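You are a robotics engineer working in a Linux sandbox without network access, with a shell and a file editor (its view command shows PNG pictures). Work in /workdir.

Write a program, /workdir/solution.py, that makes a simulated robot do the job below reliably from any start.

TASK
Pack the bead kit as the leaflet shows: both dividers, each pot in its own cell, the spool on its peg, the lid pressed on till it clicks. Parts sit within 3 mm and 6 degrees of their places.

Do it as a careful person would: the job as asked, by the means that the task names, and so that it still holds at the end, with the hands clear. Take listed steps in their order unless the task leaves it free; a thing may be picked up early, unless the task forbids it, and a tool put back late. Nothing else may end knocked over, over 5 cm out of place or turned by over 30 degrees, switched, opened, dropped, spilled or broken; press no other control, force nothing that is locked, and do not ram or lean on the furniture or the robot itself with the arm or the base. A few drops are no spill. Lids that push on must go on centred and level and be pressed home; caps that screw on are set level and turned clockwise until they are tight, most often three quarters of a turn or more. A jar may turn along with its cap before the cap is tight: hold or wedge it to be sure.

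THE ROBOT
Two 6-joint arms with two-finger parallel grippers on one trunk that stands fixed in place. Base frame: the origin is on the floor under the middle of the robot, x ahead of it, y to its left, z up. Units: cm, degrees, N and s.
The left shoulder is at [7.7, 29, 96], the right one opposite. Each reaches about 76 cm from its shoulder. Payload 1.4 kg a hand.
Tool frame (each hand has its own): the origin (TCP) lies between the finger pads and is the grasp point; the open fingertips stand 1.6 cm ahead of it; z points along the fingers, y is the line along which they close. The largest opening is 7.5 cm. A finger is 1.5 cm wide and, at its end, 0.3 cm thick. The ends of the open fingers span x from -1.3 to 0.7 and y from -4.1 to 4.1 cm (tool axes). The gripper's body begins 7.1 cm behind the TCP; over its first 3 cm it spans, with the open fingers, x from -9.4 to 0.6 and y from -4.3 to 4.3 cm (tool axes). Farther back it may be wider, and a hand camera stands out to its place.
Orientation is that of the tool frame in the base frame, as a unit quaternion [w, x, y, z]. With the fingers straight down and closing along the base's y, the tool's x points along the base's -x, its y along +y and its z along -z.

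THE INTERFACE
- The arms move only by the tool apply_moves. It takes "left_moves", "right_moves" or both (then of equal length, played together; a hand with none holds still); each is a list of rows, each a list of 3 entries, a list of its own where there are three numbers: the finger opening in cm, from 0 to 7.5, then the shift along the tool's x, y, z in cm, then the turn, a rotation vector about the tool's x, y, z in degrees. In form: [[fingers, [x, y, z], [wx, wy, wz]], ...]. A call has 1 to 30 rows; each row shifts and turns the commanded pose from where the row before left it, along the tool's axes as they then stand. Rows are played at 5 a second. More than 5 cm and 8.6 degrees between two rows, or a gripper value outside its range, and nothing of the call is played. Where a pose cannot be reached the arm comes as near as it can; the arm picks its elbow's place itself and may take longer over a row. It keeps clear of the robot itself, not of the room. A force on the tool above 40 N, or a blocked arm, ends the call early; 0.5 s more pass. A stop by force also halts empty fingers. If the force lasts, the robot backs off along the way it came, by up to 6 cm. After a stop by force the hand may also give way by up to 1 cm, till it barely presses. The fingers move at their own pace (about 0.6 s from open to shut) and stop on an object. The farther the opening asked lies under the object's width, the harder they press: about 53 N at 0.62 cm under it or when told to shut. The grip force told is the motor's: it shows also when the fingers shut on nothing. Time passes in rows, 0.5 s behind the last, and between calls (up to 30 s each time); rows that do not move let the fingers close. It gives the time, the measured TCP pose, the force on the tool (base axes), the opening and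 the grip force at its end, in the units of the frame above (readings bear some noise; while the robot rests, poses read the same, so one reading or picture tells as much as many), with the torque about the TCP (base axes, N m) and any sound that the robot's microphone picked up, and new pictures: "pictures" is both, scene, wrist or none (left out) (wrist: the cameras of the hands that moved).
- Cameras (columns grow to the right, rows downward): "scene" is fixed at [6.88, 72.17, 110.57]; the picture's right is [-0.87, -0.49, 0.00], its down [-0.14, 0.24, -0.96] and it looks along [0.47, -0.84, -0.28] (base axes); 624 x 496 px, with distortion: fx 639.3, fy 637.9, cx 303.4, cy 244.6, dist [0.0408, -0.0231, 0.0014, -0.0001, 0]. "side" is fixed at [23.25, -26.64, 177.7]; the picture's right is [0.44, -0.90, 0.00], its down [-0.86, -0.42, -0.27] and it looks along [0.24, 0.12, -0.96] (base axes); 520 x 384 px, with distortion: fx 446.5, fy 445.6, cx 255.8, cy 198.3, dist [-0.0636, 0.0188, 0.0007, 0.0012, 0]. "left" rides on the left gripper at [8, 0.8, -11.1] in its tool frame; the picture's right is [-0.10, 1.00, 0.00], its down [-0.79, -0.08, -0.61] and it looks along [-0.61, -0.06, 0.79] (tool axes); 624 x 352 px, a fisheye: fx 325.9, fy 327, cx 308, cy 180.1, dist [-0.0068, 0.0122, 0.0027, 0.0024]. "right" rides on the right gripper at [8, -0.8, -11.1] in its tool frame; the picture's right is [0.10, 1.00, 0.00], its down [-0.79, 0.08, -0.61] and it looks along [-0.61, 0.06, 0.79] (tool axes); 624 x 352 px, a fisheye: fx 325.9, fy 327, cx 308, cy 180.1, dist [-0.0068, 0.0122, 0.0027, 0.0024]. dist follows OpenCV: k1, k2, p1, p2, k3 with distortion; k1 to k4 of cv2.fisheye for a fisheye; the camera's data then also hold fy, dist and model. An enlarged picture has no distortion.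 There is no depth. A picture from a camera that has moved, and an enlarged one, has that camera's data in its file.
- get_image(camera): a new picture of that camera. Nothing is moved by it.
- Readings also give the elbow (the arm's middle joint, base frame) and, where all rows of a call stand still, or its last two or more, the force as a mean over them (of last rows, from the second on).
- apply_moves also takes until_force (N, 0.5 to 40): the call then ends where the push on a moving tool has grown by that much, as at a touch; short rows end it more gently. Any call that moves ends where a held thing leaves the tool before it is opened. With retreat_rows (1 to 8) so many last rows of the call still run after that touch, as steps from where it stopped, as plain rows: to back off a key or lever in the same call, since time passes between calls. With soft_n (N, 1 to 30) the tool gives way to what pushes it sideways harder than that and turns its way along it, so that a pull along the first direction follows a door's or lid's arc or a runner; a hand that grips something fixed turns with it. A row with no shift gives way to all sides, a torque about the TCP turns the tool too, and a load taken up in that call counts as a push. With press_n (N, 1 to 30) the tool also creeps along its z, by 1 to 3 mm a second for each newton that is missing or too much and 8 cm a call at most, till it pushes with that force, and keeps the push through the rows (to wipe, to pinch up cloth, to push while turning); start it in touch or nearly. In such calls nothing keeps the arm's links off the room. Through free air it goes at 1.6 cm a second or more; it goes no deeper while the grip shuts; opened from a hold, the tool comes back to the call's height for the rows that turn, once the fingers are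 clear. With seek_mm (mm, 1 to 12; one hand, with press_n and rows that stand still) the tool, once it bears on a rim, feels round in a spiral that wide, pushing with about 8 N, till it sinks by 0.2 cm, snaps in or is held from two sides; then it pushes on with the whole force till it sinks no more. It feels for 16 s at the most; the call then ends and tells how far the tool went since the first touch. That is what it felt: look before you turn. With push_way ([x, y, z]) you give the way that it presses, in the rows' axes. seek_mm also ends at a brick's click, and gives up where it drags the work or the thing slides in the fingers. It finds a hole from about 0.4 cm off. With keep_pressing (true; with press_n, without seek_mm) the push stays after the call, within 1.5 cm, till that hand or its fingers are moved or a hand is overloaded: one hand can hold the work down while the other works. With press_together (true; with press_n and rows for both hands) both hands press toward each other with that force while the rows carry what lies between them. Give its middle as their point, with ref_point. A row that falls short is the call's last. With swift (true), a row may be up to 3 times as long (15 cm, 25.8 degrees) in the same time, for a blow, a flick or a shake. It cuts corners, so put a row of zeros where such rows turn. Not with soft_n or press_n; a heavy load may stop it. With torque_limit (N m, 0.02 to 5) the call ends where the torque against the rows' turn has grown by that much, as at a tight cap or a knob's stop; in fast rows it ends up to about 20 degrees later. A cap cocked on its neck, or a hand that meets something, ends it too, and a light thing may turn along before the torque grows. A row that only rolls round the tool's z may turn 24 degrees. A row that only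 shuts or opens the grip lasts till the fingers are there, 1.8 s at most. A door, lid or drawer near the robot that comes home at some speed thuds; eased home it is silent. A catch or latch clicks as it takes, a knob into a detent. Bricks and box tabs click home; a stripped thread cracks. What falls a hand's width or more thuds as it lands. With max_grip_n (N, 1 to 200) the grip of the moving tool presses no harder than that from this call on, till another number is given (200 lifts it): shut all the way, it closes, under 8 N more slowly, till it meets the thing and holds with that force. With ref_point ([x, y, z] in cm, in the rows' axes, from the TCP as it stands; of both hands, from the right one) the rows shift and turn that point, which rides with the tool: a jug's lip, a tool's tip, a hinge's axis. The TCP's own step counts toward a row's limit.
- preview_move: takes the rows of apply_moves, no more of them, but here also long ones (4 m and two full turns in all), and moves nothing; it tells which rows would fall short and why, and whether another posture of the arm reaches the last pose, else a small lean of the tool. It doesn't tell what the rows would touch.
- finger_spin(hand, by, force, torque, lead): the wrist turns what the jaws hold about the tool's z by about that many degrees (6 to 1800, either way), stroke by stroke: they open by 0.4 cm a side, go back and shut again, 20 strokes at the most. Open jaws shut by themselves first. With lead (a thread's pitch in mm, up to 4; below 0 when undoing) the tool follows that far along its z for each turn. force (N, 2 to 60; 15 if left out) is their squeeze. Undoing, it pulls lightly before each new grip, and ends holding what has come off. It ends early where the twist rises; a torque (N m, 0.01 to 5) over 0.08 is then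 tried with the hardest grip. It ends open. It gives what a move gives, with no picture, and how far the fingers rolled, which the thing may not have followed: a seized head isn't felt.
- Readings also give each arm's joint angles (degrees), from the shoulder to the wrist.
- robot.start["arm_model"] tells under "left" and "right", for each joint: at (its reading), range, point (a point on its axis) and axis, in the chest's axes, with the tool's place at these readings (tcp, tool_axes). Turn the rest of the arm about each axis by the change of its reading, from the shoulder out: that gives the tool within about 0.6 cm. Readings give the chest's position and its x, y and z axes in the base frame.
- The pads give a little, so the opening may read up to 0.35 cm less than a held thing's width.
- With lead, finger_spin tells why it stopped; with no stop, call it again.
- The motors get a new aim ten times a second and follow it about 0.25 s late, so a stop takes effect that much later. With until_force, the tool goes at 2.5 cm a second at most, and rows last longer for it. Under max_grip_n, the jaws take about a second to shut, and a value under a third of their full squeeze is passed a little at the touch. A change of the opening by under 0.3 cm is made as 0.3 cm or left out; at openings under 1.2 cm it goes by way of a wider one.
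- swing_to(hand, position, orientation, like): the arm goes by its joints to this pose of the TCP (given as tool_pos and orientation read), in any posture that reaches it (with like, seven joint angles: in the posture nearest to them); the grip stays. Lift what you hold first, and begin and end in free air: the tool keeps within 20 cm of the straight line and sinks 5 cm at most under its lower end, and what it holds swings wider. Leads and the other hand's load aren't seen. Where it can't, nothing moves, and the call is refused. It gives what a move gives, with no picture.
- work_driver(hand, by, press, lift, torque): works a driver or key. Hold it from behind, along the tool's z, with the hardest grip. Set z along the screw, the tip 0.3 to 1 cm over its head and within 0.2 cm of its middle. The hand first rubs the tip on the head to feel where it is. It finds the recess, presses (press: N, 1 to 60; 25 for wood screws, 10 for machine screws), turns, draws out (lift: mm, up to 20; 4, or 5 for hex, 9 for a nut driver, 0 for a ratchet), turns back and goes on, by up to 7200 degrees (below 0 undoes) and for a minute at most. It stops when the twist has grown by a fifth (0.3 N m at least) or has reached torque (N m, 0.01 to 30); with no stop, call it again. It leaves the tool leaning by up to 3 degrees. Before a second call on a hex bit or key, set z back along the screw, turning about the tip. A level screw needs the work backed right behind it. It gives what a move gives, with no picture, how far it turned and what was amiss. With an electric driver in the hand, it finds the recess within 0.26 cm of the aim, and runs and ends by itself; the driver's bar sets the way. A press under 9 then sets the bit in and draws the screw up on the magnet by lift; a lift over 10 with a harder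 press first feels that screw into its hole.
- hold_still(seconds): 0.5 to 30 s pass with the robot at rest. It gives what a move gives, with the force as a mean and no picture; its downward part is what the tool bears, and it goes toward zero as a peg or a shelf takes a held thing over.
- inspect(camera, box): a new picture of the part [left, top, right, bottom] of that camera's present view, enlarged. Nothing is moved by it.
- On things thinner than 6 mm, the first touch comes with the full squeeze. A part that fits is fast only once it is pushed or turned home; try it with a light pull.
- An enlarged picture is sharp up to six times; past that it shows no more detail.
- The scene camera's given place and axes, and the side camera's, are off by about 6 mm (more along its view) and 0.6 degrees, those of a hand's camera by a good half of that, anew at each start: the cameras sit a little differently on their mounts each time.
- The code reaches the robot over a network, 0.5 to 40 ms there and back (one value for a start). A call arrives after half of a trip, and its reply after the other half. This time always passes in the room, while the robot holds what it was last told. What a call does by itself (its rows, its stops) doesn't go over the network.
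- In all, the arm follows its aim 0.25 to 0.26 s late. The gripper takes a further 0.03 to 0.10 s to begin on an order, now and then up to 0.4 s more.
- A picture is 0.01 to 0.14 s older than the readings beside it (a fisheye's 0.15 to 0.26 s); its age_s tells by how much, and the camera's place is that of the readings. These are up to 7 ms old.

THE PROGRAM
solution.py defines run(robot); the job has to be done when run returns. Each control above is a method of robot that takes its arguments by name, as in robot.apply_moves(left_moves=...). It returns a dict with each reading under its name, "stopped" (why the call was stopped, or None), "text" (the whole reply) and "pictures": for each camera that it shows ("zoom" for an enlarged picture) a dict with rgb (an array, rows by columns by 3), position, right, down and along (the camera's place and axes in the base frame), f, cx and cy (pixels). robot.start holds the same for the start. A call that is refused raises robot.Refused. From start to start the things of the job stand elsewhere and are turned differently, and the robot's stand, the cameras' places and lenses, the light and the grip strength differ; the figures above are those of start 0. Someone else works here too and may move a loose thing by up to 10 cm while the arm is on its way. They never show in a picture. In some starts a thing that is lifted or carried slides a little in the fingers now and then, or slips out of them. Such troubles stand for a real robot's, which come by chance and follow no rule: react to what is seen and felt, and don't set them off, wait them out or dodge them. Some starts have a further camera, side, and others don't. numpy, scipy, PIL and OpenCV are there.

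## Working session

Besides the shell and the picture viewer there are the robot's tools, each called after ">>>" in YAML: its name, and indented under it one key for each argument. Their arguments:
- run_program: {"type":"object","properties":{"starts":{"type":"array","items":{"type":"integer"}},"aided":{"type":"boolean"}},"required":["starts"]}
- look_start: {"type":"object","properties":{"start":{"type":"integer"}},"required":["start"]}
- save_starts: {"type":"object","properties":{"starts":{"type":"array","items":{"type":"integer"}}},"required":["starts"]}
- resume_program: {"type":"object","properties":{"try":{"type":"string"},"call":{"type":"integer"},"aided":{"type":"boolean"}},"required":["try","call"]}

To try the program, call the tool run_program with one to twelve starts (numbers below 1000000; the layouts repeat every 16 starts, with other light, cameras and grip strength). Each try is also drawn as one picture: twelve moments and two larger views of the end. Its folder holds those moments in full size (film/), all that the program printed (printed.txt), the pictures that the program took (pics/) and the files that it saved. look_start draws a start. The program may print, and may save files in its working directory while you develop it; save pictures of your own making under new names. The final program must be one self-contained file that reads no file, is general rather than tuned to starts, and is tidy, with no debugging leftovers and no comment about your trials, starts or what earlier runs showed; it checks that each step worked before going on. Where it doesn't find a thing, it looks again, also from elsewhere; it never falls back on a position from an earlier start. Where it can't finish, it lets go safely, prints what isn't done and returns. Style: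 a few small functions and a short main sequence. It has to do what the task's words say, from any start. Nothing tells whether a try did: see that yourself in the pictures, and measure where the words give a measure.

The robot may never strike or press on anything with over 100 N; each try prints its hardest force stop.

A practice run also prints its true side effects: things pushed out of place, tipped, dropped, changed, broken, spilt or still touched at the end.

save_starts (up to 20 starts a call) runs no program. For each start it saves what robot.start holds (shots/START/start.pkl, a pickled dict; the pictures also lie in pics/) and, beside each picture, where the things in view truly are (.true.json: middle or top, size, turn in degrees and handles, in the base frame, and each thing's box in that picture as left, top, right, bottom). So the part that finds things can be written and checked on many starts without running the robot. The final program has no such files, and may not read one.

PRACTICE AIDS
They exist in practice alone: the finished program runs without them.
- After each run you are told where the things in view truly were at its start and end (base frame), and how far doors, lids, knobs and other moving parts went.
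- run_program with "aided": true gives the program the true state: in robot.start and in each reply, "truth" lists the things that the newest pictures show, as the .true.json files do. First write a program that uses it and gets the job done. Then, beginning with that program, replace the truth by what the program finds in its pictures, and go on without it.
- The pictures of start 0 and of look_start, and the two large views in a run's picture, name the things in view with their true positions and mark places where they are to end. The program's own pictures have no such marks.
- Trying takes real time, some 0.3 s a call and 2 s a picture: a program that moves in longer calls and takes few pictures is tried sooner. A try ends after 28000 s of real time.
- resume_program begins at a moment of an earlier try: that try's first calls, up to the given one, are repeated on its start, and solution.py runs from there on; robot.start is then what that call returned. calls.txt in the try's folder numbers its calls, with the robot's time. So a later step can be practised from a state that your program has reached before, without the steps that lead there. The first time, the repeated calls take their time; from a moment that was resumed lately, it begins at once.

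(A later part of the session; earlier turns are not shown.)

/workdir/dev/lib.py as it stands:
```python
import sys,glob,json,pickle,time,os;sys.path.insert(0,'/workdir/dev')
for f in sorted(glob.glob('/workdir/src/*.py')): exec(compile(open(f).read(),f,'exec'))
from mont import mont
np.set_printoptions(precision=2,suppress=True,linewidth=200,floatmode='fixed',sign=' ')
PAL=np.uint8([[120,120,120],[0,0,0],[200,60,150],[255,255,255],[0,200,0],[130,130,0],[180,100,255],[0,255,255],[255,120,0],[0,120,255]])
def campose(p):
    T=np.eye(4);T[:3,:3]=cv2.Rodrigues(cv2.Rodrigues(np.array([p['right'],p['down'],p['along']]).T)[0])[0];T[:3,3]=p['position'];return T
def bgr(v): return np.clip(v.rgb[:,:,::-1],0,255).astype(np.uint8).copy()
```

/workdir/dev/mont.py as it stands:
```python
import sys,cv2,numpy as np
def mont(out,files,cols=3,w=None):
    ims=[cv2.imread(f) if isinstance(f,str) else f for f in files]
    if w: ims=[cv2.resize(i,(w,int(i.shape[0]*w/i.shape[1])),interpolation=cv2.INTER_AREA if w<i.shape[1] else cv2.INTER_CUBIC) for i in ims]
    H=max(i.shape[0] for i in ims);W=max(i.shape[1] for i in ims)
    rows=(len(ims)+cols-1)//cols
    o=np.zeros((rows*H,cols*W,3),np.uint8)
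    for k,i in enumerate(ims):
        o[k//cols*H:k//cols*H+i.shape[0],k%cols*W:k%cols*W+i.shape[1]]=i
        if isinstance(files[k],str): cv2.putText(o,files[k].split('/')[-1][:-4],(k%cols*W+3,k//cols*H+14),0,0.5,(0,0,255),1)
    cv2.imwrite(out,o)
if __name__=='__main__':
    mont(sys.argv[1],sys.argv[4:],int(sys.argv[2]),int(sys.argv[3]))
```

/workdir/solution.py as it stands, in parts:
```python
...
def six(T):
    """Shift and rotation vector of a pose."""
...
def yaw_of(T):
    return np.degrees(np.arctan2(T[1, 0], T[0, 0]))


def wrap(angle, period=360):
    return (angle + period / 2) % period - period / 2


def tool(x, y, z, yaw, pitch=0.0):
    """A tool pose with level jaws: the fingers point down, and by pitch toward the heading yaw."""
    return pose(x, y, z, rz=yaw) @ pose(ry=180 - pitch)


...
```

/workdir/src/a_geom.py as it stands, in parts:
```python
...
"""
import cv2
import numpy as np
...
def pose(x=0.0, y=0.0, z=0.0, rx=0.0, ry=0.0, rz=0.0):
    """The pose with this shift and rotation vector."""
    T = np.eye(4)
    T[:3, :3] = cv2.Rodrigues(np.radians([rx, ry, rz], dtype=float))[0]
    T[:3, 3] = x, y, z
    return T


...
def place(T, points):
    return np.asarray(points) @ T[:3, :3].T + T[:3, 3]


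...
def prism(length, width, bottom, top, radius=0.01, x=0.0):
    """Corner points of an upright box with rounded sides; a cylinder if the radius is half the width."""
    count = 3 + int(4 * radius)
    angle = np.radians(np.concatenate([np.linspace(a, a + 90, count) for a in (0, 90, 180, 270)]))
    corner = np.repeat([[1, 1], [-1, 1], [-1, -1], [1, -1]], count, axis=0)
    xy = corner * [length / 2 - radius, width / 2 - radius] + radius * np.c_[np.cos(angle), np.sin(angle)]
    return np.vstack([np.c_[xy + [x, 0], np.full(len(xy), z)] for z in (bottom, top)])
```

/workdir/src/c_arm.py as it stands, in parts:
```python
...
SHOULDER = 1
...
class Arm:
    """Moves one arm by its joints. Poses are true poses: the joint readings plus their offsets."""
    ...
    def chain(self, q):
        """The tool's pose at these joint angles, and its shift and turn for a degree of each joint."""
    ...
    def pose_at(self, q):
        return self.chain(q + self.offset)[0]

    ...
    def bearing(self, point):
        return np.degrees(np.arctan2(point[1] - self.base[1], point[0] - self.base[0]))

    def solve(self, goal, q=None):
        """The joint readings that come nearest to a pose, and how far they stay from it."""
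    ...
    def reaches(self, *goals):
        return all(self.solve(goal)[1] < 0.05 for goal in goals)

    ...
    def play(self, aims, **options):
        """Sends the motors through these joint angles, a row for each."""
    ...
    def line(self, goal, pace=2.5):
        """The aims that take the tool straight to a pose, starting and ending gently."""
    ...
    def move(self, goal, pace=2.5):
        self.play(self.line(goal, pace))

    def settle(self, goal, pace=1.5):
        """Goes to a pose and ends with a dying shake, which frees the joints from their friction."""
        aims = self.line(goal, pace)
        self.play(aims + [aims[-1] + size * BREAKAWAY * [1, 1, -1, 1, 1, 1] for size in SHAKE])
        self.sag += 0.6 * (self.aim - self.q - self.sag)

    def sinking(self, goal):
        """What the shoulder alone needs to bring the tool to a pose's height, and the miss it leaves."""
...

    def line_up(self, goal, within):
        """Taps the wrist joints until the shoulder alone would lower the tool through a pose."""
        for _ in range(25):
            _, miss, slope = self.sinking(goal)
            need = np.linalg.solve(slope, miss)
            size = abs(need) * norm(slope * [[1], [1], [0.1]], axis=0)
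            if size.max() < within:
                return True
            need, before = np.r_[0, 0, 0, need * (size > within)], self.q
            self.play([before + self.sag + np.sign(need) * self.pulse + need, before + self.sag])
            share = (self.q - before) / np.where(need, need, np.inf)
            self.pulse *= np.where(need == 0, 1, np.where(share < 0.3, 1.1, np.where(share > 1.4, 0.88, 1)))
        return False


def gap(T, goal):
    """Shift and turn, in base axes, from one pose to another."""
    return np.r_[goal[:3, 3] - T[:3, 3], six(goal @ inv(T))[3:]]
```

View /workdir/dev/a.png

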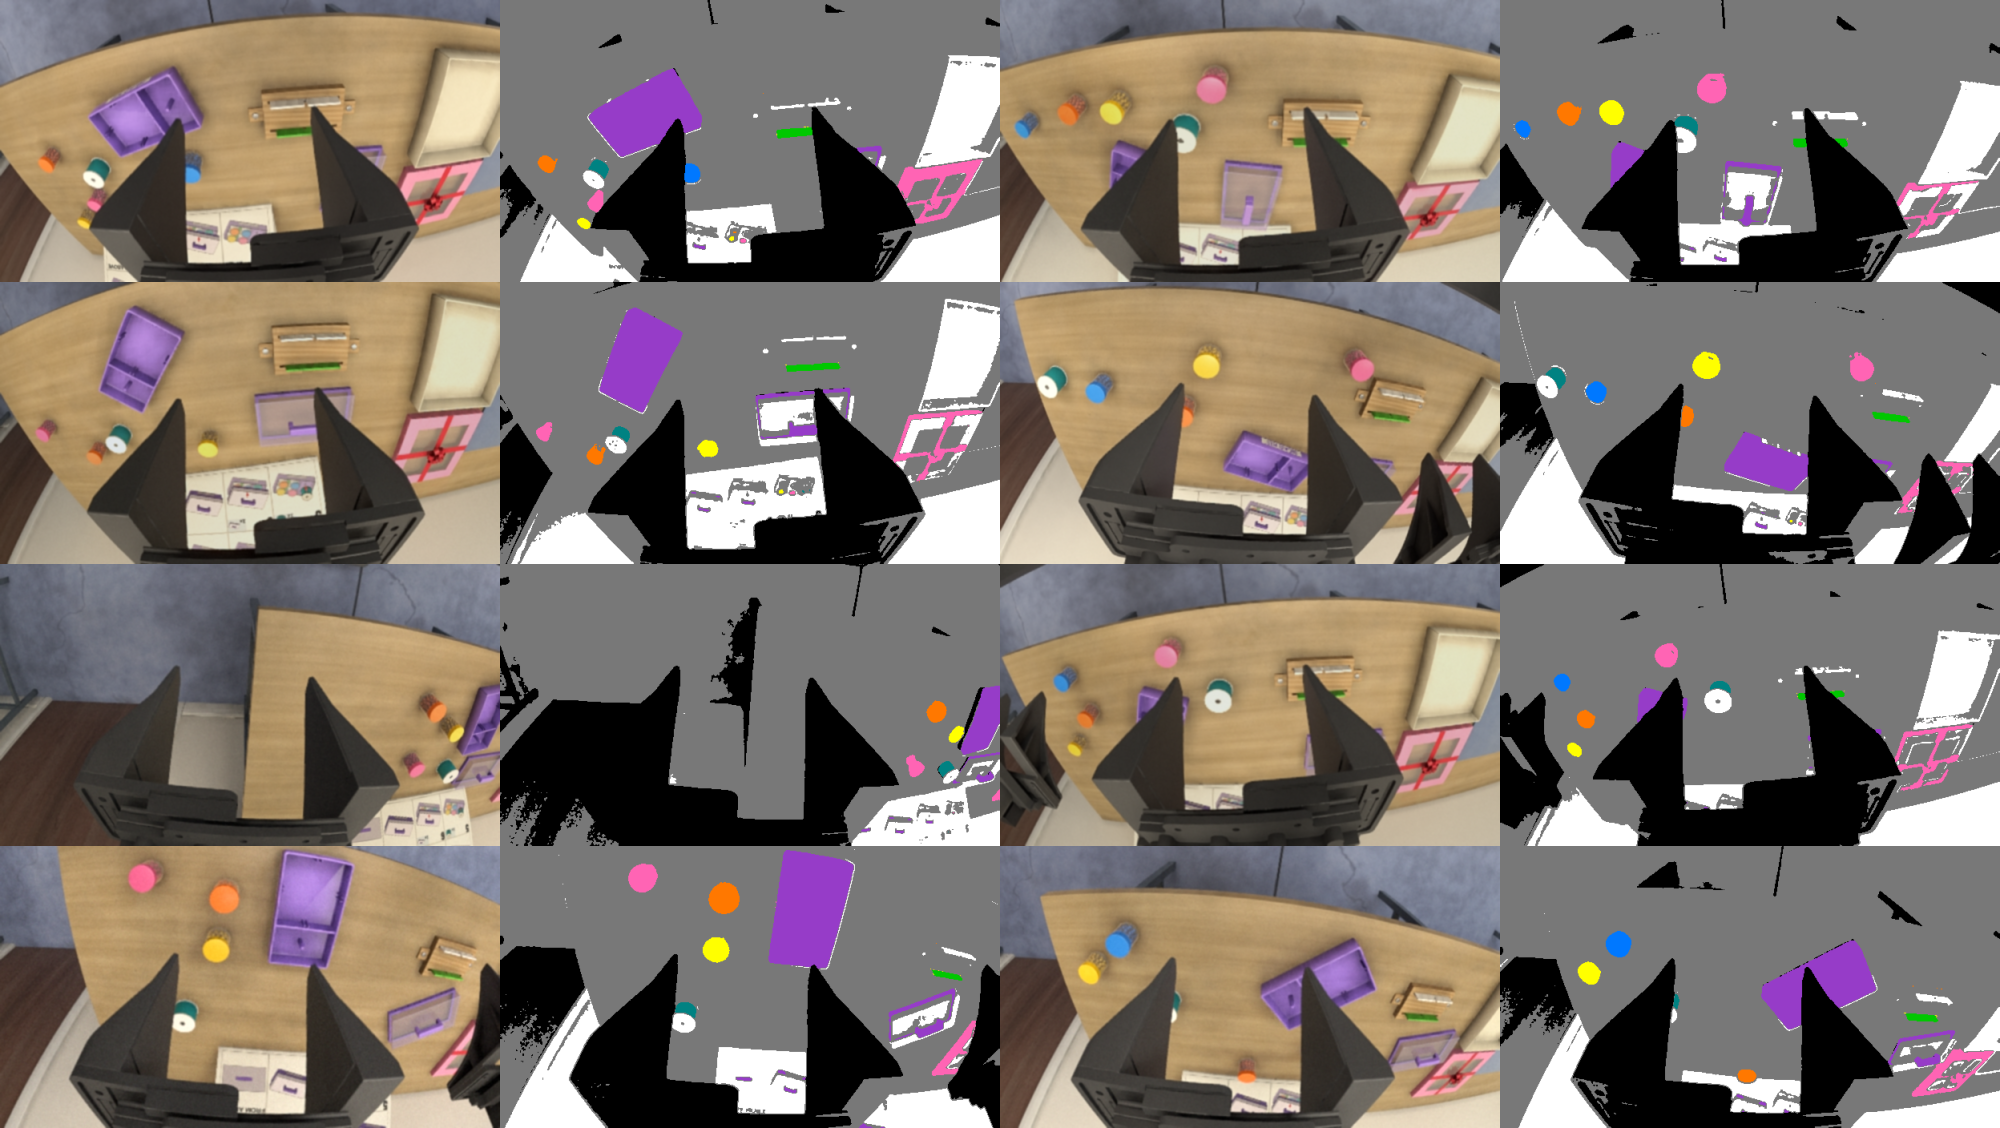

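View /workdir/dev/b.png

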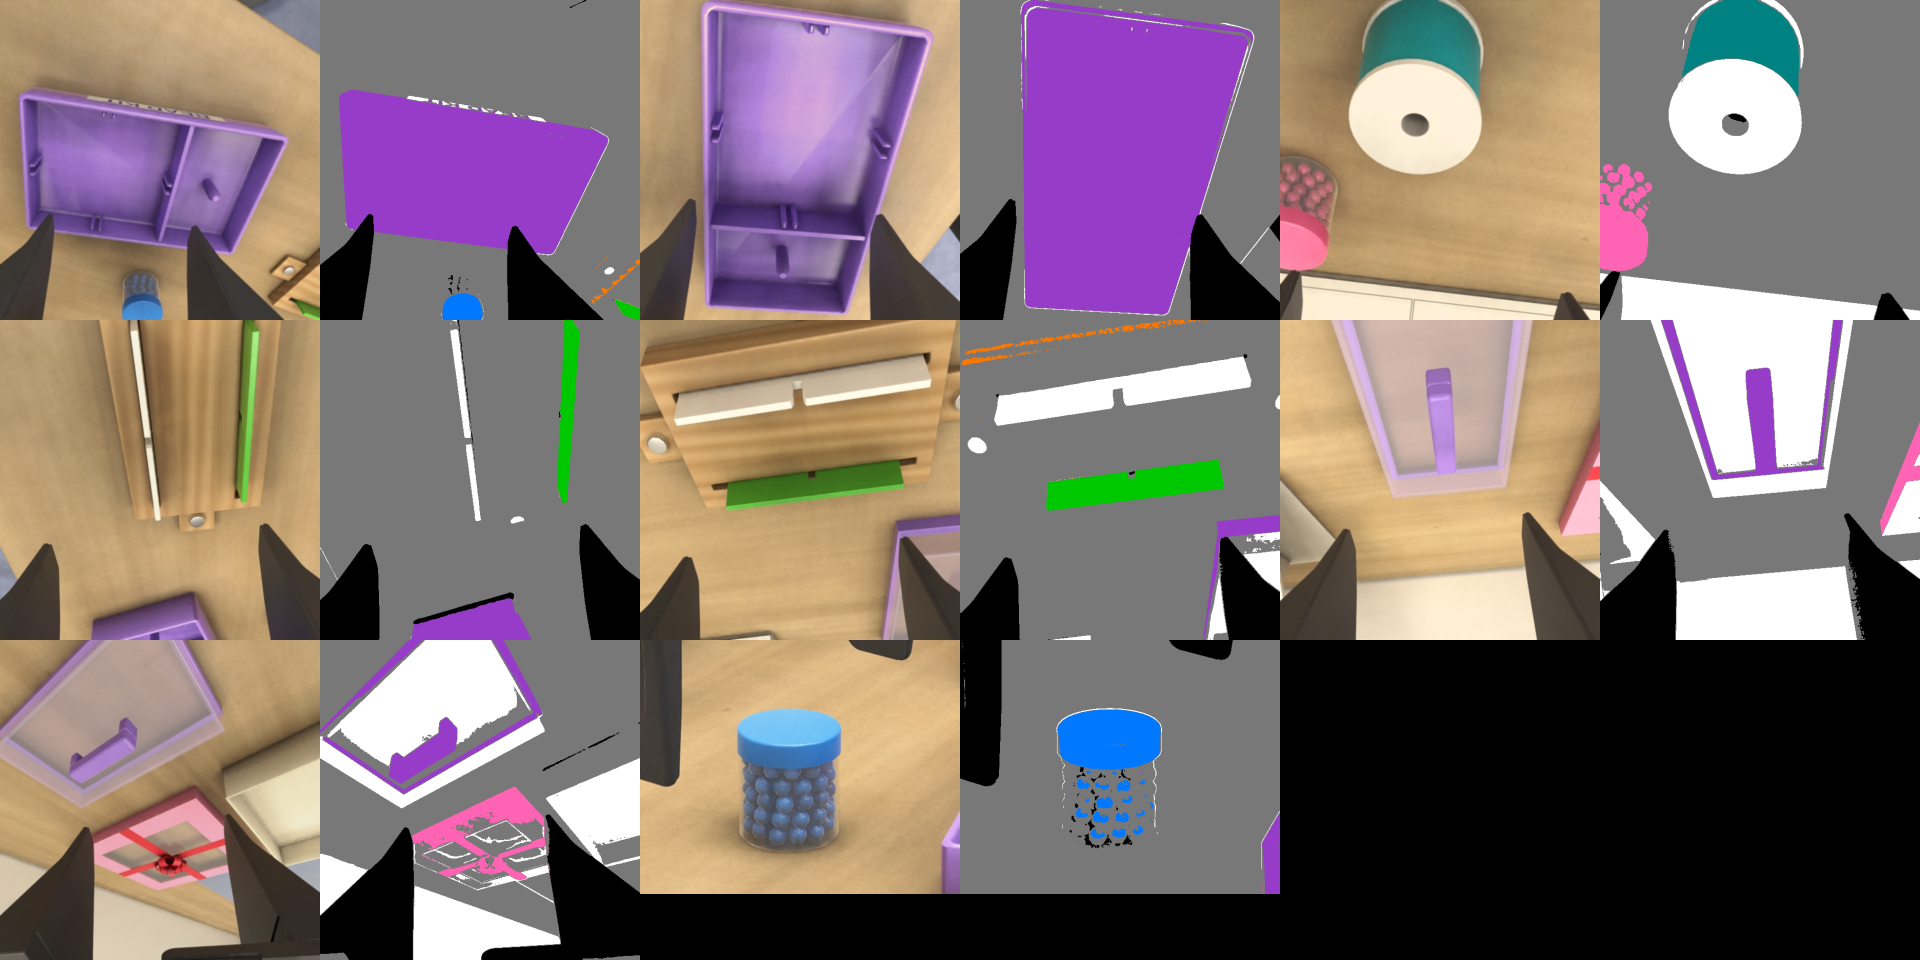

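```bash
cd /workdir && cat > src/b_vision.py <<'E'


# ---------------------------------------------------------------- the kit

TABLE = 74.0
WOOD_RGB = (180, 150, 105)
OTHER, HIDDEN, WOOD, PURPLE, WHITE, GREEN, TEAL, PINK, YELLOW, BLUE, ORANGE = range(11)
COLOURS = {  # hue from, hue to, saturation from, saturation to, least brightness
    WOOD: (22, 48, 0.27, 0.66, 60), WHITE: (-30, 200, 0.0, 0.27, 165), PURPLE: (254, 300, 0.14, 1, 60),
    GREEN: (70, 125, 0.35, 1, 60), TEAL: (150, 188, 0.4, 1, 45), PINK: (-32, 2, 0.3, 1, 150),
    YELLOW: (41, 66, 0.52, 1, 150), BLUE: (194, 222, 0.36, 1, 120), ORANGE: (14, 31, 0.56, 1, 160)}
CONTENTS = (GREEN, TEAL, PINK, YELLOW, BLUE, ORANGE)


@dataclass(eq=False)
class Thing:
    name: str
    size: tuple  # length, width, height
    layers: list  # for the search: (height, colours) at which the footprint shows
    shapes: list  # for the fit: (colour, corner points) of convex parts
    seat: tuple = (0, 0, 0, 0)  # its place in the case: x, y, z, yaw
    pose: np.ndarray = None  # where it was last seen

    @property
    def round(self):
        return self.size[0] == self.size[1]

    @property
    def body(self):
        length, width, height = self.size
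        return prism(length, width, 0, height, width / 2 if self.round else 0.01)


def divider(name, length, colour, yaw):
    return Thing(name, (length, 0.3, 2.4), [(2.3, [colour])], [(colour, prism(length, 0.3, 0, 2.4))], (3, 0, 0.2, yaw))


def pot(name, colour, x, y):
    return Thing(name, (3.8, 3.8, 4.2), [(4.2, [colour]), (3.4, [colour])],
                 [(colour, prism(3.8, 3.8, 3.3, 4.17, 1.9))], (3 + 2.57 * x, 2.27 * y, 0.2, 0))


def make_kit():
    case = Thing('case', (16.6, 9.4, 3), [(3, [PURPLE, *CONTENTS]), (0.1, [PURPLE, *CONTENTS])],
                 [(PURPLE, np.vstack([prism(16.6, 9.4, 0.1, 2.9, 0.3), prism(16.4, 9.2, 0, 3, 0.2)])),
                  (None, prism(0.3, 8.2, 2.8, 2.8, x=-2.15))])
    dividers = [divider('long divider', 9.9, WHITE, 0), divider('short divider', 8.7, GREEN, 90)]
    pots = [pot('pink pot', PINK, -1, 1), pot('yellow pot', YELLOW, 1, 1),
            pot('blue pot', BLUE, -1, -1), pot('orange pot', ORANGE, 1, -1)]
    spool = Thing('spool', (4.6, 4.6, 4), [(4, [WHITE]), (4, [WHITE]), (0.4, [TEAL])],
                  [(WHITE, prism(4.6, 4.6, 3.78, 4, 2.3)), (TEAL, prism(4.34, 4.34, 0.22, 3.78, 2.17))], (-5.15, 0, 0.2, 0))
    lid = Thing('lid', (17.2, 10, 5.4), [(0.6, [PURPLE])],
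                [(PURPLE, prism(17.2, 10, 0, 0.85, 0.05)), (PURPLE, prism(6.2, 1.25, 4.55, 5.35, 0.15))], (0, 0, 2.2, 0))
    return case, dividers, pots, spool, lid


# ---------------------------------------------------------------- pictures

def white_balance(rgb):
    """The gains that give the table top its standard colour."""
    hue, saturation, value = cv2.split(cv2.cvtColor(np.float32(rgb), cv2.COLOR_RGB2HSV))
    wood = (abs(hue - 36) < 19) & (abs(saturation - 0.45) < 0.22) & (value > 70)
    return np.float32(WOOD_RGB / np.median(rgb[wood], axis=0))


def project(lens, points):
    """Pixels of points that are given in the camera's frame."""
    off_axis = norm(points[..., :2], axis=-1, keepdims=True) + 1e-9
    angle = np.arctan2(off_axis, points[..., 2:])
    if lens.get('model') == 'fisheye':
        radius = angle * np.polyval([*lens['dist'][::-1], 1], angle ** 2)
    else:
        radius = np.tan(np.minimum(angle, 1.55))
    return points[..., :2] / off_axis * radius * [lens['f'], lens.get('fy', lens['f'])] + [lens['cx'], lens['cy']]


class View:
    """A picture, the colour class of each pixel, and the pose of the camera that took it."""

    def __init__(self, picture, camera, gains):
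        self.lens, self.camera = picture, camera
        self.rgb = cv2.GaussianBlur(np.float32(picture['rgb']) * gains, (0, 0), 0.7)
        hue, saturation, value = cv2.split(cv2.cvtColor(self.rgb, cv2.COLOR_RGB2HSV))
        self.classes = np.zeros(hue.shape, np.uint8)
        for colour, (first, last, pale, deep, dim) in COLOURS.items():
            self.classes[((hue - first) % 360 < last - first) & (saturation >= pale) & (saturation <= deep)
                         & (value > dim)] = colour
        self.classes[(value < 85) & (value * saturation < 30)] = HIDDEN

    def pixels(self, points):
        return project(self.lens, place(inv(self.camera), points))

    def classes_at(self, pixels):
        return cv2.remap(self.classes, np.float32(pixels), None, cv2.INTER_NEAREST,
                         borderMode=cv2.BORDER_CONSTANT, borderValue=HIDDEN)


def evidence(views, layers, xs, ys):
    """A map from above: 1 where the layers show their colours, -1 where they don't, 0 where hidden."""
    total, seen = 0.0, 0.0
    for view in views:
        for height, colours in layers:
            classes = view.classes_at(view.pixels(np.stack(np.broadcast_arrays(xs, ys[:, None], height), axis=-1)))
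            total = total + 2.0 * np.isin(classes, colours) - (classes != HIDDEN)
            seen = seen + (classes != HIDDEN)
    return np.float32(total / np.maximum(seen, len(layers)))


def template(thing, yaw, cell):
    """Weights that favour the thing's footprint and count against what lies around it."""
    length, width, _ = thing.size
    steps = cell * np.arange(-int((np.hypot(length, width) / 2 + 1.5) / cell), 0.5)
    steps = np.r_[steps, -steps[-2::-1]]
    x, y = np.moveaxis(place(pose(rz=-yaw), np.stack(np.broadcast_arrays(steps, steps[:, None], 0), axis=-1)), -1, 0)[:2]
    beyond = np.hypot(x, y) - length / 2 if thing.round else np.maximum(abs(x) - length / 2, abs(y) - width / 2)
    inside = (beyond < 0.05) & (beyond > (-0.55 if thing.name == 'lid' else -10))
    around = (beyond > 0.2) & (beyond < 1.2) | (beyond < -1.2) & (beyond > -2.5) & ~inside
    return np.float32(inside / inside.sum() - around / around.sum()) / 2


def search(views, thing, centre, span):
    """The likeliest upright pose of a thing within span of a point, and its score from 0 to 1."""
    cell, border = 0.2, thing.size[0] / 2 + 2
    xs, ys = (c + np.arange(-s - border, s + border, cell) for c, s in zip(centre, np.broadcast_to(span, 2)))
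    picture = evidence(views, [(centre[2] + height, colours) for height, colours in thing.layers], xs, ys)
    best, cut = (None, -1.0), int(border / cell)
    for yaw in [0] if thing.round else range(0, 180, 3):
        scores = cv2.filter2D(picture, -1, template(thing, yaw, cell))[cut:-cut, cut:-cut]
        _, score, _, (column, row) = cv2.minMaxLoc(scores)
        if score > best[1]:
            best = pose(xs[column + cut], ys[row + cut], centre[2], rz=yaw), score
    return best


def outline(view, T, corners):
    """Points along the outline of a convex part, with their outward directions in the picture."""
    pixels = view.pixels(place(T, corners))
    hull = cv2.convexHull(np.float32(pixels), returnPoints=False).ravel()
    points, normals = [], []
    for a, b in zip(hull, np.roll(hull, -1)):
        dx, dy = pixels[b] - pixels[a]
        count = int(min(150, np.hypot(dx, dy) / 4 + 0.8))
        points += [corners[a] + (k + 0.5) / count * (corners[b] - corners[a]) for k in range(count)]
        normals += [np.array([dy, -dx]) / (np.hypot(dx, dy) + 1e-9)] * count
    return np.array(points), np.array(normals)


def find_edges(view, pixels, normals, reach, colour):
    """How far out along each normal the colour ends (nan: nowhere). Colour None: a lit purple face."""
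    steps = np.arange(-reach - 4, reach + 4.1, 0.5)
    lines = np.float32(pixels[:, None] + normals[:, None] * steps[:, None])
    classes, rgb = view.classes_at(lines), cv2.remap(view.rgb, lines, None, cv2.INTER_LINEAR)
    change = rgb[:, 7:-9] - rgb[:, 9:-7]
    if colour is None:
        inside = outside = classes == PURPLE
        contrast = change.mean(axis=-1)
    else:
        inside = classes == colour
        outside = ~inside & ~np.isin(classes, [HIDDEN, *CONTENTS * (colour == PURPLE)])
        contrast = norm(change, axis=-1)
    score = contrast * (inside[:, 3:-13] & inside[:, 5:-11] & outside[:, 12:-4] & outside[:, 16:])
    rows, best = np.arange(len(pixels))[:, None], score.argmax(axis=1)[:, None]
    near = np.clip(best + np.arange(-2, 3), 0, score.shape[1] - 1)
    weight = contrast[rows, near] - contrast[rows, near].min(axis=1, keepdims=True) + 1e-6
    return np.where(score.max(axis=1) > 6, (weight * steps[8:-8][near]).sum(axis=1) / weight.sum(axis=1), np.nan)


def refine(view, thing, guess, slack, reach=0.8):
    """Fits the thing's outlines to the picture, within slack (six numbers, own axes) of a guess.

    Returns the pose and the share of the visible outline that the picture bears out.
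    """
    shift, support = np.zeros(6), 0.0
    scale = view.lens['f'] / norm(guess[:3, 3] - view.camera[:3, 3])
    for reach in np.geomspace(reach, max(0.06, 2 / scale), 6):
        T, found = guess @ pose(*shift), []
        for colour, corners in thing.shapes:
            if colour is not None or reach < 0.3:
                points, normals = outline(view, T, corners)
                pixels = view.pixels(place(T, points))
                visible = (view.classes_at(pixels[:, None] + normals[:, None] * [[-2], [4]]) != HIDDEN).all(axis=1)
                found.append((points, normals, pixels, find_edges(view, pixels, normals, reach * scale, colour), visible))
        points, normals, pixels, out, visible = map(np.concatenate, zip(*found))
        good = np.isfinite(out)
        if good.sum() < 12:
            return guess, 0.0
        points, normals, edge = points[good], normals[good], (pixels + normals * out[:, None])[good]

        def misses(shift):
            return ((view.pixels(place(guess @ pose(*shift), points)) - edge) * normals).sum(axis=1) / (scale * reach / 3)

        for _ in range(3):
            miss = misses(shift)
            slope = np.transpose([(misses(shift + step) - miss) / 0.01 for step in 0.01 * np.eye(6)])
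            weighted = slope.T * 60 / len(miss) / (1 + miss ** 2)
            shift = shift - np.linalg.solve(weighted @ slope + np.diag(np.square(slack) ** -1),
                                            weighted @ miss + shift / np.square(slack))
        support = np.sum(abs(misses(shift)) < 2) / max(visible.sum(), 40)
    return guess @ pose(*shift), support
E
sed -i 's/^import cv2$/from dataclasses import dataclass\n\nimport cv2/' src/a_geom.py
cat >> dev/lib.py <<'E'
PAL=np.uint8([[120,120,120],[0,0,0],[70,110,140],[200,60,150],[255,255,255],[0,200,0],[130,130,0],[180,100,255],[0,255,255],[255,120,0],[0,120,255]])
NAMES={'purple bead case':'case','pink bead pot':'pink pot','yellow bead pot':'yellow pot','blue bead pot':'blue pot','orange bead pot':'orange pot','elastic cord spool':'spool','clear case lid':'lid','long divider':'long divider','short divider':'short divider'}
def truths(l): return {NAMES[t['name']]:pose(*t['centre'][:2],t['foot_top_z'][0],rz=t['yaw']) for t in l if t['name'] in NAMES}
def layout(s): return truths(sum((json.load(open(f))['things'] for f in glob.glob(f'/workdir/shots/{s%16}/pics/*.true.json')),[]))
def kit():
    c,d,p,s,l=make_kit();return {t.name:t for t in [c,*d,*p,s,l]}
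def draw(v,thing,T,im=None,col=(0,0,255)):
    im=bgr(v) if im is None else im
    for c,pts in thing.shapes:
        X,N=outline(v,T,pts)
        for a in v.pixels(place(T,X)):
            if np.abs(a).max()<3000: cv2.circle(im,tuple(np.round(a*8).astype(int).tolist()),6,col,-1,cv2.LINE_AA,3)
    return im
E
cat > dev/t10.py <<'E'
from lib import *
K=kit();ims=[]
for s in range(16):
    st=pickle.load(open(f'shots/{s}/start.pkl','rb'));L=layout(s);o=[]
    for side in('left','right'):
      p=st['pictures'][side];v=View(p,campose(p),white_balance(p['rgb']))
      o=[];t=time.time()
      for n,th in K.items():
        if n not in L: continue
        T,sc=search([v],th,(50,0,L[n][2,3]),(28,48));e=norm(T[:2,3]-L[n][:2,3])
        o.append('%s %.2f%s'%(n[:3],sc,' ' if e<8 else '!'))
      print(s,side[0],' '.join(o),'%.1fs'%(time.time()-t))
E
python3 dev/t10.py
```

```text
0 l cas 0.68  lon 0.77  sho 0.48  pin 0.50  yel 0.60  blu 0.52  ora 0.75  spo 0.85  lid 0.38! 2.5s
0 r cas 0.51  lon 0.70  sho 0.71  pin 0.37! yel 0.71  blu 0.65  ora 0.25! spo 0.58! lid 0.32  2.4s
1 l cas 0.34  lon 0.77  sho 0.69  pin 0.70  yel 0.25! blu 0.25! ora 0.70  spo 0.88  lid 0.28  2.5s
1 r cas 0.76  lon 0.87  sho 0.83  pin 0.52  yel 0.90  blu 0.26! ora 0.89  spo 0.75  lid 0.43! 2.5s
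2 l cas 0.29! lon 0.88! sho 0.40  pin 0.89  yel 0.87  blu 0.69  ora 0.81  spo 0.49  lid 0.31  2.5s
2 r cas 0.54  lon 0.73  sho 0.64  pin 0.67  yel 0.67  blu 0.87  ora 0.80  spo 0.65  lid 0.31! 2.5s
3 l cas 0.61  lon 0.75  sho 0.67  pin 0.77  yel 0.77  blu 0.72  ora 0.68  spo 0.83  lid 0.55  2.5s
3 r cas 0.54  lon 0.80  sho 0.72  pin 0.87  yel 0.91  blu 0.77  ora 0.75  spo 0.70  lid 0.32! 2.4s
4 l cas 0.82  lon 0.69  sho 0.85  pin 0.73  yel 0.84  blu 0.25  ora 0.76  spo 0.80  lid 0.47  2.4s
4 r cas 0.48  lon 0.72! sho 0.45! pin 0.25! yel 0.51  blu 0.64  ora 0.25! spo 0.63  lid 0.21! 2.4s
5 l cas 0.45  lon 0.63! sho 0.49! pin 0.64! yel 0.41! blu 0.64  ora 0.25! spo 0.72  lid 0.29  2.5s
5 r cas 0.44  lon 0.70! sho 0.54  pin 0.25! yel 0.62  blu 0.55  ora 0.25! spo 0.37! lid 0.21! 2.4s
6 l cas 0.48  lon 0.80! sho 0.49! pin 0.44! yel 0.30! blu 0.70  ora 0.43  spo 0.77  lid 0.25! 2.4s
6 r cas 0.50  lon 0.84! sho 0.51  pin 0.57  yel 0.30! blu 0.69  ora 0.30! spo 0.81  lid 0.32! 2.4s
7 l cas 0.45  lon 0.83  sho 0.78  pin 0.93  yel 0.88  blu 0.66  ora 0.82  spo 0.33! lid 0.40  2.4s
7 r cas 0.56  lon 0.79  sho 0.76  pin 0.87  yel 0.92  blu 0.84  ora 0.40  spo 0.85  lid 0.36! 2.5s
8 l cas 0.78  lon 0.77  sho 0.64  pin 0.68  yel 0.76  blu 0.54  ora 0.86  spo 0.83  lid 0.36  2.4s
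8 r cas 0.39  lon 0.75! sho 0.42! pin 0.81  yel 0.80  blu 0.43  ora 0.70  spo 0.53! lid 0.24  2.3s
9 l cas 0.66  lon 0.77  sho 0.51  pin 0.26! yel 0.73  blu 0.26! ora 0.83  spo 0.79  lid 0.54  2.5s
9 r cas 0.39  lon 0.76! sho 0.44! pin 0.72  yel 0.63  blu 0.28! ora 0.77  spo 0.79  lid 0.34  2.5s
10 l cas 0.47  lon 0.80  sho 0.70  pin 0.71  yel 0.71  blu 0.70  ora 0.79  spo 0.34! lid 0.34  2.3s
10 r cas 0.42  lon 0.84  sho 0.66  pin 0.81  yel 0.96  blu 0.53  ora 0.80  spo 0.38! lid 0.37  2.3s
11 l cas 0.56  lon 0.83  sho 0.66  pin 0.84  yel 0.73  blu 0.25! ora 0.41  spo 0.76  lid 0.38  2.3s
11 r cas 0.67  lon 0.83  sho 0.77  pin 0.63  yel 0.87  blu 0.76  ora 0.93  spo 0.43  lid 0.41! 2.3s
12 l cas 0.33  lon 0.67  sho 0.41  pin 0.88  yel 0.72  blu 0.77  ora 0.75  spo 0.73  lid 0.21! 2.3s
12 r cas 0.60  lon 0.81! sho 0.73  pin 0.87  yel 0.25! blu 0.89  ora 0.38  spo 0.80  lid 0.53  2.2s
13 l cas 0.53  lon 0.85  sho 0.67  pin 0.70  yel 0.74  blu 0.70  ora 0.65  spo 0.55! lid 0.28  2.3s
13 r cas 0.71  lon 0.89  sho 0.80  pin 0.94  yel 0.92  blu 0.26! ora 0.96  spo 0.69  lid 0.52  2.3s
14 l cas 0.60  lon 0.78! sho 0.52  pin 0.75  yel 0.71  blu 0.65  ora 0.79  spo 0.51! lid 0.39  2.4s
14 r cas 0.57  lon 0.67! sho 0.73! pin 0.80  yel 0.56  blu 0.69  ora 0.77  spo 0.52! lid 0.32! 2.5s
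15 l cas 0.56  lon 0.78! sho 0.48! pin 0.32! yel 0.28! blu 0.28! ora 0.66! spo 0.46! lid 0.51  2.5s
15 r cas 0.52  lon 0.71  sho 0.61  pin 0.33! yel 0.83  blu 0.86  ora 0.73  spo 0.38! lid 0.54  2.3s
```

```bash
cd /workdir && python3 - <<'E'
s=open('src/b_vision.py').read()
s=s.replace("""    return np.float32(total / np.maximum(seen, len(layers)))""","""    return np.float32((total - 0.5 * np.maximum(len(layers) - seen, 0)) / np.maximum(seen, len(layers)))""")
s=s.replace("-1 where they don't, 0 where hidden","-1 where they don't, -0.5 where hidden")
open('src/b_vision.py','w').write(s)
s=open('src/c_arm.py').read()
s=s.replace("""        self.play(self.line(goal, pace))
""","""        aims = self.line(goal, pace)
        self.play(aims + aims[-1:])
""")
s=s.replace("""    def line_up(self""","""    def raised(self, goal, height):
        \"\"\"The pose from which the shoulder alone lowers the tool by height to a pose.\"\"\"
        q = self.solve(goal)[0]
        q[SHOULDER] += height / self.chain(q + self.offset)[1][2, SHOULDER]
        return self.pose_at(q)

    def sink(self, goal):
        turn = self.sinking(goal)[0]
        if turn > 0.1:
            self.play([self.q + self.sag + np.eye(6)[SHOULDER] * (0.6 + turn * share) for share in (0.3, 0.7, 1)])

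    def relax(self):
        self.play([self.q + self.sag])

    def grip(self, opening):
        self.opening = opening
        self.play([self.aim] * 2)

    def line_up(self""")
open('src/c_arm.py','w').write(s)
E
cat > src/d_hand.py <<'E'


# ---------------------------------------------------------------- the hands

FINGERTIP = np.array([0.62, 0.17, 1.6])
CARRY = TABLE + 13
ON_TABLE = (2, 2, 0.5, 0.6, 0.6, 8)


class Hand(Arm):
    """An arm with its camera and what it holds."""

    def __init__(self, robot, side):
        super().__init__(robot, side)
        self.lens = robot.start['pictures'][side]
        camera = pose(*self.lens['position'])
        camera[:3, :3] = np.transpose([self.lens[axis] for axis in ('right', 'down', 'along')])
        self.mount = inv(self.pose) @ camera
        self.gains = white_balance(self.lens['rgb'])
        self.inward = -np.sign(self.base[1])
        self.held = self.hold = None  # the thing in the fingers and its pose in the tool frame

    def look(self, points=None):
        """The camera's whole view, or an enlarged one of these points."""
        camera = self.pose @ self.mount
        if points is None:
            return View(self.robot.get_image(camera=self.side)['pictures'][self.side], camera, self.gains)
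        pixels, size = project(self.lens, place(inv(camera), points)), np.array(self.lens['rgb'].shape[1::-1])
        box = np.r_[np.clip(pixels.min(axis=0) - 6, 0, size - 40), np.clip(pixels.max(axis=0) + 6, 40, size)]
        reply = self.robot.inspect(camera=self.side, box=box.astype(int).tolist())
        return View(reply['pictures']['zoom'], camera, self.gains)

    def perch(self, radius, inward, height, pitch=0):
        """A pose in polar terms about the arm's own base."""
        angle = inward * self.inward
        return pose(*self.base, rz=angle) @ tool(radius, 0, TABLE + height, 0, pitch)

    def park(self):
        if norm(self.pose[:2, 3] - self.perch(24, -10, 28)[:2, 3]) > 3:
            self.travel(self.perch(24, -10, 28))

    def above(self, goal):
        """A pose at carrying height over a goal, nearer to the base if need be; None if there is none."""
        for back in (0, 2, 4):
            T = goal.copy()
            T[:3, 3] += place(pose(rz=self.bearing(T[:3, 3])), [-back, 0, max(0, CARRY - T[2, 3])])
            if self.reaches(T):
                return T

    def travel(self, goal):
        """Goes up, across and down to a pose."""
        away = gap(self.pose, goal)
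        if norm(away[:2]) > 3 or norm(away[3:]) > 12:
            for T in (self.pose, goal):
                over = self.above(T)
                if T[2, 3] < CARRY - 1.5 and over is not None:
                    self.move(over)
        self.move(goal)

    def find_fingertips(self):
        """Corrects the camera's place on the hand by where it sees the two open fingertips."""
        self.grip(7.5)
        tips = (FINGERTIP + [0, self.width / 2, 0]) * [[1, -1, 1], [1, 1, 1]]
        view = self.look(place(self.pose, tips * [1, 1.3, 1]))
        dark, seen = np.uint8(view.classes == HIDDEN), []
        scale = view.lens['f'] / 14.5
        for pixel in view.pixels(place(self.pose, tips)):
            left, top = np.maximum(pixel - 1.4 * scale, 0).astype(int)
            window = dark[top:int(pixel[1] + 1.4 * scale), left:int(pixel[0] + 1.4 * scale)]
            parts = cv2.connectedComponents(cv2.morphologyEx(window, cv2.MORPH_OPEN, np.ones((3, 3))))[1]
            rows, columns = np.nonzero(parts == np.bincount(parts[-1], minlength=2)[1:].argmax() + 1)
            if len(rows) == 0 or rows.min() == 0:
                return False
            seen.append([left + columns[rows < rows.min() + 0.15 * scale].mean(), top + rows.min()])
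        fit = least_squares(lambda shift: (project(view.lens, place(inv(pose(*shift) @ self.mount), tips)) - seen).ravel(),
                            np.zeros(3))
        if norm(fit.x) > 1.5 or norm(fit.fun) > 0.15 * scale:
            return False
        self.mount = pose(*fit.x) @ self.mount
        return True


def flat(T, height):
    """The pose set upright at this height."""
    return pose(T[0, 3], T[1, 3], height, rz=yaw_of(T))


def around(thing, T, margin):
    length, width, height = thing.size
    return place(T, prism(length + 2 * margin, width + 2 * margin, 0, height, width / 2 + margin if thing.round else 0.01))


def distance(points, thing):
    """How far points are from the thing's box."""
    x, y, z = abs(place(inv(thing.pose), points) - [0, 0, thing.size[2] / 2]).T
    length, width, height = np.divide(thing.size, 2)
    beyond = [np.hypot(x, y) - length, z - height] if thing.round else [x - length, y - width, z - height]
    return norm(np.maximum(beyond, 0), axis=0)
E
cat > src/e_job.py <<'E'


# ---------------------------------------------------------------- knowing where things are

class Bench:
    """The two hands and what is known of the things on the table."""

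    def __init__(self, robot):
        self.hands = [Hand(robot, 'left'), Hand(robot, 'right')]
        self.case, self.dividers, self.pots, self.spool, self.lid = make_kit()
        self.loose = [self.lid, self.spool, *self.pots, *self.dividers[::-1]]
        self.table, self.front = TABLE, None
        self.sightings = []  # for each place of the case: (hand, joint readings, its pose seen from the tool)

    def use(self, hand):
        for other in self.hands:
            if other is not hand:
                other.park()
        return hand

    def overview(self):
        views = []
        for hand in self.hands:
            if hand.held is None:
                self.use(hand).opening = 0
                for perch in (hand.perch(34, 40, 30, 5), hand.perch(24, -10, 28)):
                    hand.travel(perch)
                    views.append(hand.look())
        return views

    def survey(self):
        """Finds the loose things and the table's front edge from above."""
        views = self.overview()
        for thing in self.loose:
            centre, span = (50, 0, self.table + 0.6 * (thing in self.dividers)), (28, 48)
            if thing is self.dividers[0] and self.dividers[1].pose is not None:
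                centre, span = self.dividers[1].pose[:3, 3], (7, 3)
            thing.pose, score = search(views, thing, centre, span)
            note(thing.name, six(thing.pose), score)
        xs = np.arange(15, 50, 0.5)
        wood = evidence(views, [(self.table, [WOOD])], xs, np.arange(-25, 25, 0.5))
        self.front = xs[np.argmax(np.median(wood, axis=0) > 0)]
        note('front', self.front)

    def viewpoints(self, hand, target):
        """Three unlike poses from which the hand's camera sees a point."""
        chosen = []
        for turn, pitches, away in ((0, (10, 25, 40, 50), 32), (55, (-10, 5, 20, 35), 25), (-55, (25, 35), 25)):
            options = [pose(*target) @ tool(0, 0, 0, hand.bearing(target) + share * turn, pitch)
                       @ pose(0.42 * away - 8, 0, 11.1 - 0.91 * away) for share in (1, 0.6, 0.3) for pitch in pitches]
            chosen += [T for T in options if hand.reaches(T)][:1]
        return chosen

    def calibrate(self, sure):
        """Works out each arm's joint offsets from how its camera sees the case in several postures."""
        case = self.case
        self.sightings.append([])
        for hand in self.hands:
            self.use(hand).opening = 0
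            for T in self.viewpoints(hand, case.pose[:3, 3]):
                hand.travel(T)
                guess = case.pose
                if not sure:
                    guess = search([hand.look()], case, guess[:3, 3], 12)[0]
                view = hand.look(around(case, guess, 1.5))
                seen, support = fit_case(view, case, guess, (2, 2, 3, 6, 6, 8), 2)
                note('calibrate', hand.side, six(seen), support)
                if support > 0.6:
                    self.sightings[-1].append((hand, hand.q, inv(hand.pose) @ seen))
                    self.solve_offsets()

    def solve_offsets(self):
        def misses(x):
            for k, hand in enumerate(self.hands):
                hand.offset = x[6 * k:6 * k + 6]
            found = [x[:12] / 2.5, x[12:13] / 1.0]
            for sightings, (dx, dy, turn) in zip(self.sightings, x[13:].reshape(-1, 3)):
                for number, (hand, q, seen) in enumerate(sightings):
                    T = hand.pose_at(q) @ seen
                    if number == 0:
                        self.case.pose = flat(T, TABLE + x[12]) @ pose(dx, dy, rz=turn)
                    miss = gap(T, self.case.pose)
                    found.append(miss / [0.12, 0.12, 0.12, 0.3, 0.3, 0.2])
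            return np.concatenate(found)

        start = np.r_[self.hands[0].offset, self.hands[1].offset, self.table - TABLE, np.zeros(3 * len(self.sightings))]
        x = least_squares(misses, start, loss='soft_l1', f_scale=2, max_nfev=15).x
        m = misses(x)
        self.table = TABLE + x[12]
        note('offsets', x[:13], 'rms', np.sqrt(np.mean(m[13:] ** 2)), 'max', abs(m[13:]).max())

    def sight(self, hand, thing, span=2.5):
        """Measures a thing near its last place; True if it is there."""
        view = hand.look(around(thing, thing.pose, span))
        level = self.table + 0.6 * (thing in self.dividers)
        guess, score = search([view], thing, (*thing.pose[:2, 3], level), span)
        guess = guess @ pose(rz=180 * round(wrap(yaw_of(thing.pose) - yaw_of(guess)) / 180))
        seen, support = refine(view, thing, guess, ON_TABLE)
        note('sight', thing.name, six(seen), 'score', score, 'support', support)
        if support > 0.5:
            thing.pose = seen
        return support > 0.5


def fit_case(view, case, guess, slack, reach):
    """Fits the case both ways round; the partition tells which is right."""
    return max((refine(view, case, guess @ pose(rz=turn), slack, reach) for turn in (0, 180)), key=lambda fit: fit[1])


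def get_ready(robot):
    bench = Bench(robot)
    for hand in bench.hands:
        hand.park()
    views = bench.overview()
    bench.case.pose, score = max((search(pair, bench.case, (50, 0, TABLE), (28, 40)) for pair in (views[:2], views[2:])),
                                 key=lambda found: found[1])
    note('case', six(bench.case.pose), score)
    for hand in bench.hands:
        bench.use(hand).travel(hand.perch(42, 20, 18))
        hand.gains = white_balance(hand.look().lens['rgb'])
        note('tips', hand.find_fingertips(), six(hand.mount))
    bench.calibrate(False)
    bench.survey()
    return bench


def run(robot):
    bench = get_ready(robot)
    for thing in [*bench.loose, bench.case]:
        hand = min(bench.hands, key=lambda hand: norm(hand.base - thing.pose[:2, 3]))
        bench.use(hand).opening = 7.5
        for T in bench.viewpoints(hand, thing.pose[:3, 3])[:2]:
            hand.travel(T)
            bench.sight(hand, thing)
E
cat > dev/debug.py <<'E'


# ================================================================ DEBUG
import pickle, os, traceback
np.set_printoptions(precision=2, suppress=True, linewidth=220, floatmode='fixed', sign=' ')
_D = dict(fits=[], views=[], calls=[], t=0, truth={}, out=None)
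_NAMES = {'purple bead case': 'case', 'pink bead pot': 'pink pot', 'yellow bead pot': 'yellow pot', 'blue bead pot': 'blue pot', 'orange bead pot': 'orange pot', 'elastic cord spool': 'spool', 'clear case lid': 'lid', 'long divider': 'long divider', 'short divider': 'short divider'}


def note(*a):
    if _D['out']:
        print('%4.0f c%d v%d' % (_D['t'], len(_D['calls']), len(_D['views']) - 1), *['%.2f' % x if isinstance(x, (float, np.floating)) else x for x in a], file=_D['out'], flush=True)


class _Spy:
    def __init__(s, robot):
        s.r = robot; s.start = robot.start; s.Refused = robot.Refused

    def __getattr__(s, name):
        def call(**k):
            r = getattr(s.r, name)(**k)
            _D['t'] = r.get('time', _D['t'])
            for t in r.get('truth') or []:
                if t['name'] in _NAMES: _D['truth'][_NAMES[t['name']]] = t
            _D['calls'].append((name, k, {a: b for a, b in r.items() if a != 'pictures'}))
            if name == 'apply_moves':
                extra = [l for l in r['text'].split('\n') if not l.startswith(('time', 'left_', 'right_', 'chest', 'truth'))]
                if r['stopped'] or extra: note('!!', r['stopped'], extra)
            return r
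        return call


_View_init, _refine, _run = View.__init__, refine, run


def _view(self, picture, camera, gains):
    _View_init(self, picture, camera, gains)
    self.number = len(_D['views'])
    p = dict(picture); p['rgb'] = cv2.imencode('.png', picture['rgb'])[1]
    _D['views'].append(dict(pic=p, camera=camera, gains=gains, truth=dict(_D['truth']), t=_D['t'], call=len(_D['calls'])))


def refine(view, thing, guess, *a, **k):
    r = _refine(view, thing, guess, *a, **k)
    _D['fits'].append(dict(view=view.number, name=thing.name, guess=guess, args=a, kw=k, T=r[0], support=r[1]))
    return r


def run(robot):
    View.__init__ = _view
    _D['out'] = open('out.txt', 'w')
    try:
        _run(_Spy(robot))
    except Exception:
        note(traceback.format_exc()); print(traceback.format_exc()[-300:])
    finally:
        note('end'); _D['out'] = None
        pickle.dump(_D, open('log.pkl', 'wb'))
E
cat > build.sh <<'E'
#!/bin/sh
cd /workdir; cat src/*.py $1 dev/debug.py > solution.py; python3 -m py_compile solution.py
E
chmod +x build.sh; ./build.sh
cat >> dev/lib.py <<'E'
def note(*a): print(*['%.2f' % x if isinstance(x, (float, np.floating)) else x for x in a])
def load(run):
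    return pickle.load(open(glob.glob(f'/workdir/runs/*{run}/log.pkl')[-1],'rb'))
def view(D,i):
    d=D['views'][i];p=dict(d['pic']);p['rgb']=cv2.imdecode(p['rgb'],1);v=View(p,d['camera'],d['gains']);v.number=i;return v
def show(D,i,cls=False):
    v=view(D,i);im=PAL[v.classes].copy() if cls else bgr(v);K=kit();best={}
    for f in D['fits']:
        if f['view']==i and f['support']>=best.get(f['name'],f)['support']: best[f['name']]=f
    for f in best.values(): draw(v,K[f['name']],f['T'],im)
    cv2.putText(im,'v%d '%i+' '.join('%s %.2f'%(f['name'][:5],f['support']) for f in best.values()),(5,im.shape[0]-10),0,.9,(0,255,255),2);return im
E
cat > dev/sv.py <<'E'
# sv.py run views... [c] [wN] : montage of views with fits
from lib import *
a=sys.argv[1:];cls='c' in a;w=[int(x[1:]) for x in a if x[0]=='w'] or [400];ims=[]
for x in a:
    if 'start' in x: D=load(x)
    elif x[0].isdigit():
        r=[int(k) for k in x.split('-')]
        for i in range(r[0],min(r[-1]+1,len(D['views']))):
            ims.append(show(D,i))
            if cls: ims.append(show(D,i,True))
H=max(i.shape[0] for i in ims);ims=[cv2.copyMakeBorder(i,0,H-i.shape[0],0,0,0) for i in ims]
mont('/workdir/dev/a.png',ims,min(len(ims),max(1,1900//w[0])),w[0])
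E
cat > dev/fake.py <<'E'
# crude offline robot: exact kinematics, start pictures; only catches syntax errors
from lib import *
class Fake:
    class Refused(Exception): pass
    def __init__(s,n):
        s.start=pickle.load(open(f'/workdir/shots/{n}/start.pkl','rb'));s.a={k:Arm(s,k) for k in('left','right')};s.T={k:a.pose for k,a in s.a.items()};s.r=dict(s.start)
    def apply_moves(s,**k):
        for side,a in s.a.items():
            for g,d,w in k.get(side+'_moves',[]):
                assert norm(d)<=5 and norm(w)<=8.6 and 0<=g<=7.5,(d,w,g)
                s.T[side]=s.T[side]@pose(*d,*w);a.q=a.solve(s.T[side],a.q)[0];s.r[side+'_gripper_width']=g;s.r['time']+=.2
            from scipy.spatial.transform import Rotation as R
            s.r[side+'_tool_pos']=s.T[side][:3,3];s.r[side+'_orientation']=np.roll(R.from_matrix(s.T[side][:3,:3]).as_quat(),1);s.r[side+'_joint angles']=np.insert(a.q,2,0)
        return dict(s.r)
    def get_image(s,camera): return s.start
    def inspect(s,camera,box): return {'pictures':{'zoom':s.start['pictures'][camera]}}
if __name__=='__main__': run(Fake(3))
E
time python3 dev/fake.py 2>&1 | cut -c1-150 | tail -40
```

```text
case [ 49.30  32.50  74.00   0.00   0.00  63.00] 0.53
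tips True [  8.12   0.66 -11.09 -28.47 -31.40  91.76]
tips True [  8.24  -0.80 -10.71 -30.57 -27.70  81.13]
Traceback (most recent call last):
  File "/workdir/dev/fake.py", line 17, in <module>
    if __name__=='__main__': run(Fake(3))
                             ~~~^^^^^^^^^
  File "/workdir/src/e_job.py", line 128, in run
    bench = get_ready(robot)
  File "/workdir/src/e_job.py", line 122, in get_ready
    bench.calibrate(False)
    ~~~~~~~~~~~~~~~^^^^^^^
  File "/workdir/src/e_job.py", line 66, in calibrate
    seen, support = fit_case(view, case, guess, (2, 2, 3, 6, 6, 8), 2)
                    ~~~~~~~~^^^^^^^^^^^^^^^^^^^^^^^^^^^^^^^^^^^^^^^^^^
  File "/workdir/src/e_job.py", line 107, in fit_case
    return max((refine(view, case, guess @ pose(rz=turn), slack, reach) for turn in (0, 180)), key=lambda fit: fit[1])
  File "/workdir/src/e_job.py", line 107, in <genexpr>
    return max((refine(view, case, guess @ pose(rz=turn), slack, reach) for turn in (0, 180)), key=lambda fit: fit[1])
                ~~~~~~^^^^^^^^^^^^^^^^^^^^^^^^^^^^^^^^^^^^^^^^^^^^^^^^^
  File "/workdir/src/b_vision.py", line 196, in refine
    shift = shift - np.linalg.solve(weighted @ slope + np.diag(np.square(slack) ** -1),
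                                                               ~~~~~~~~~~~~~~~~~^^~~~
ValueError: Integers to negative integer powers are not allowed.
real	0m1.708s
user	0m1.773s
sys	0m0.082s
```

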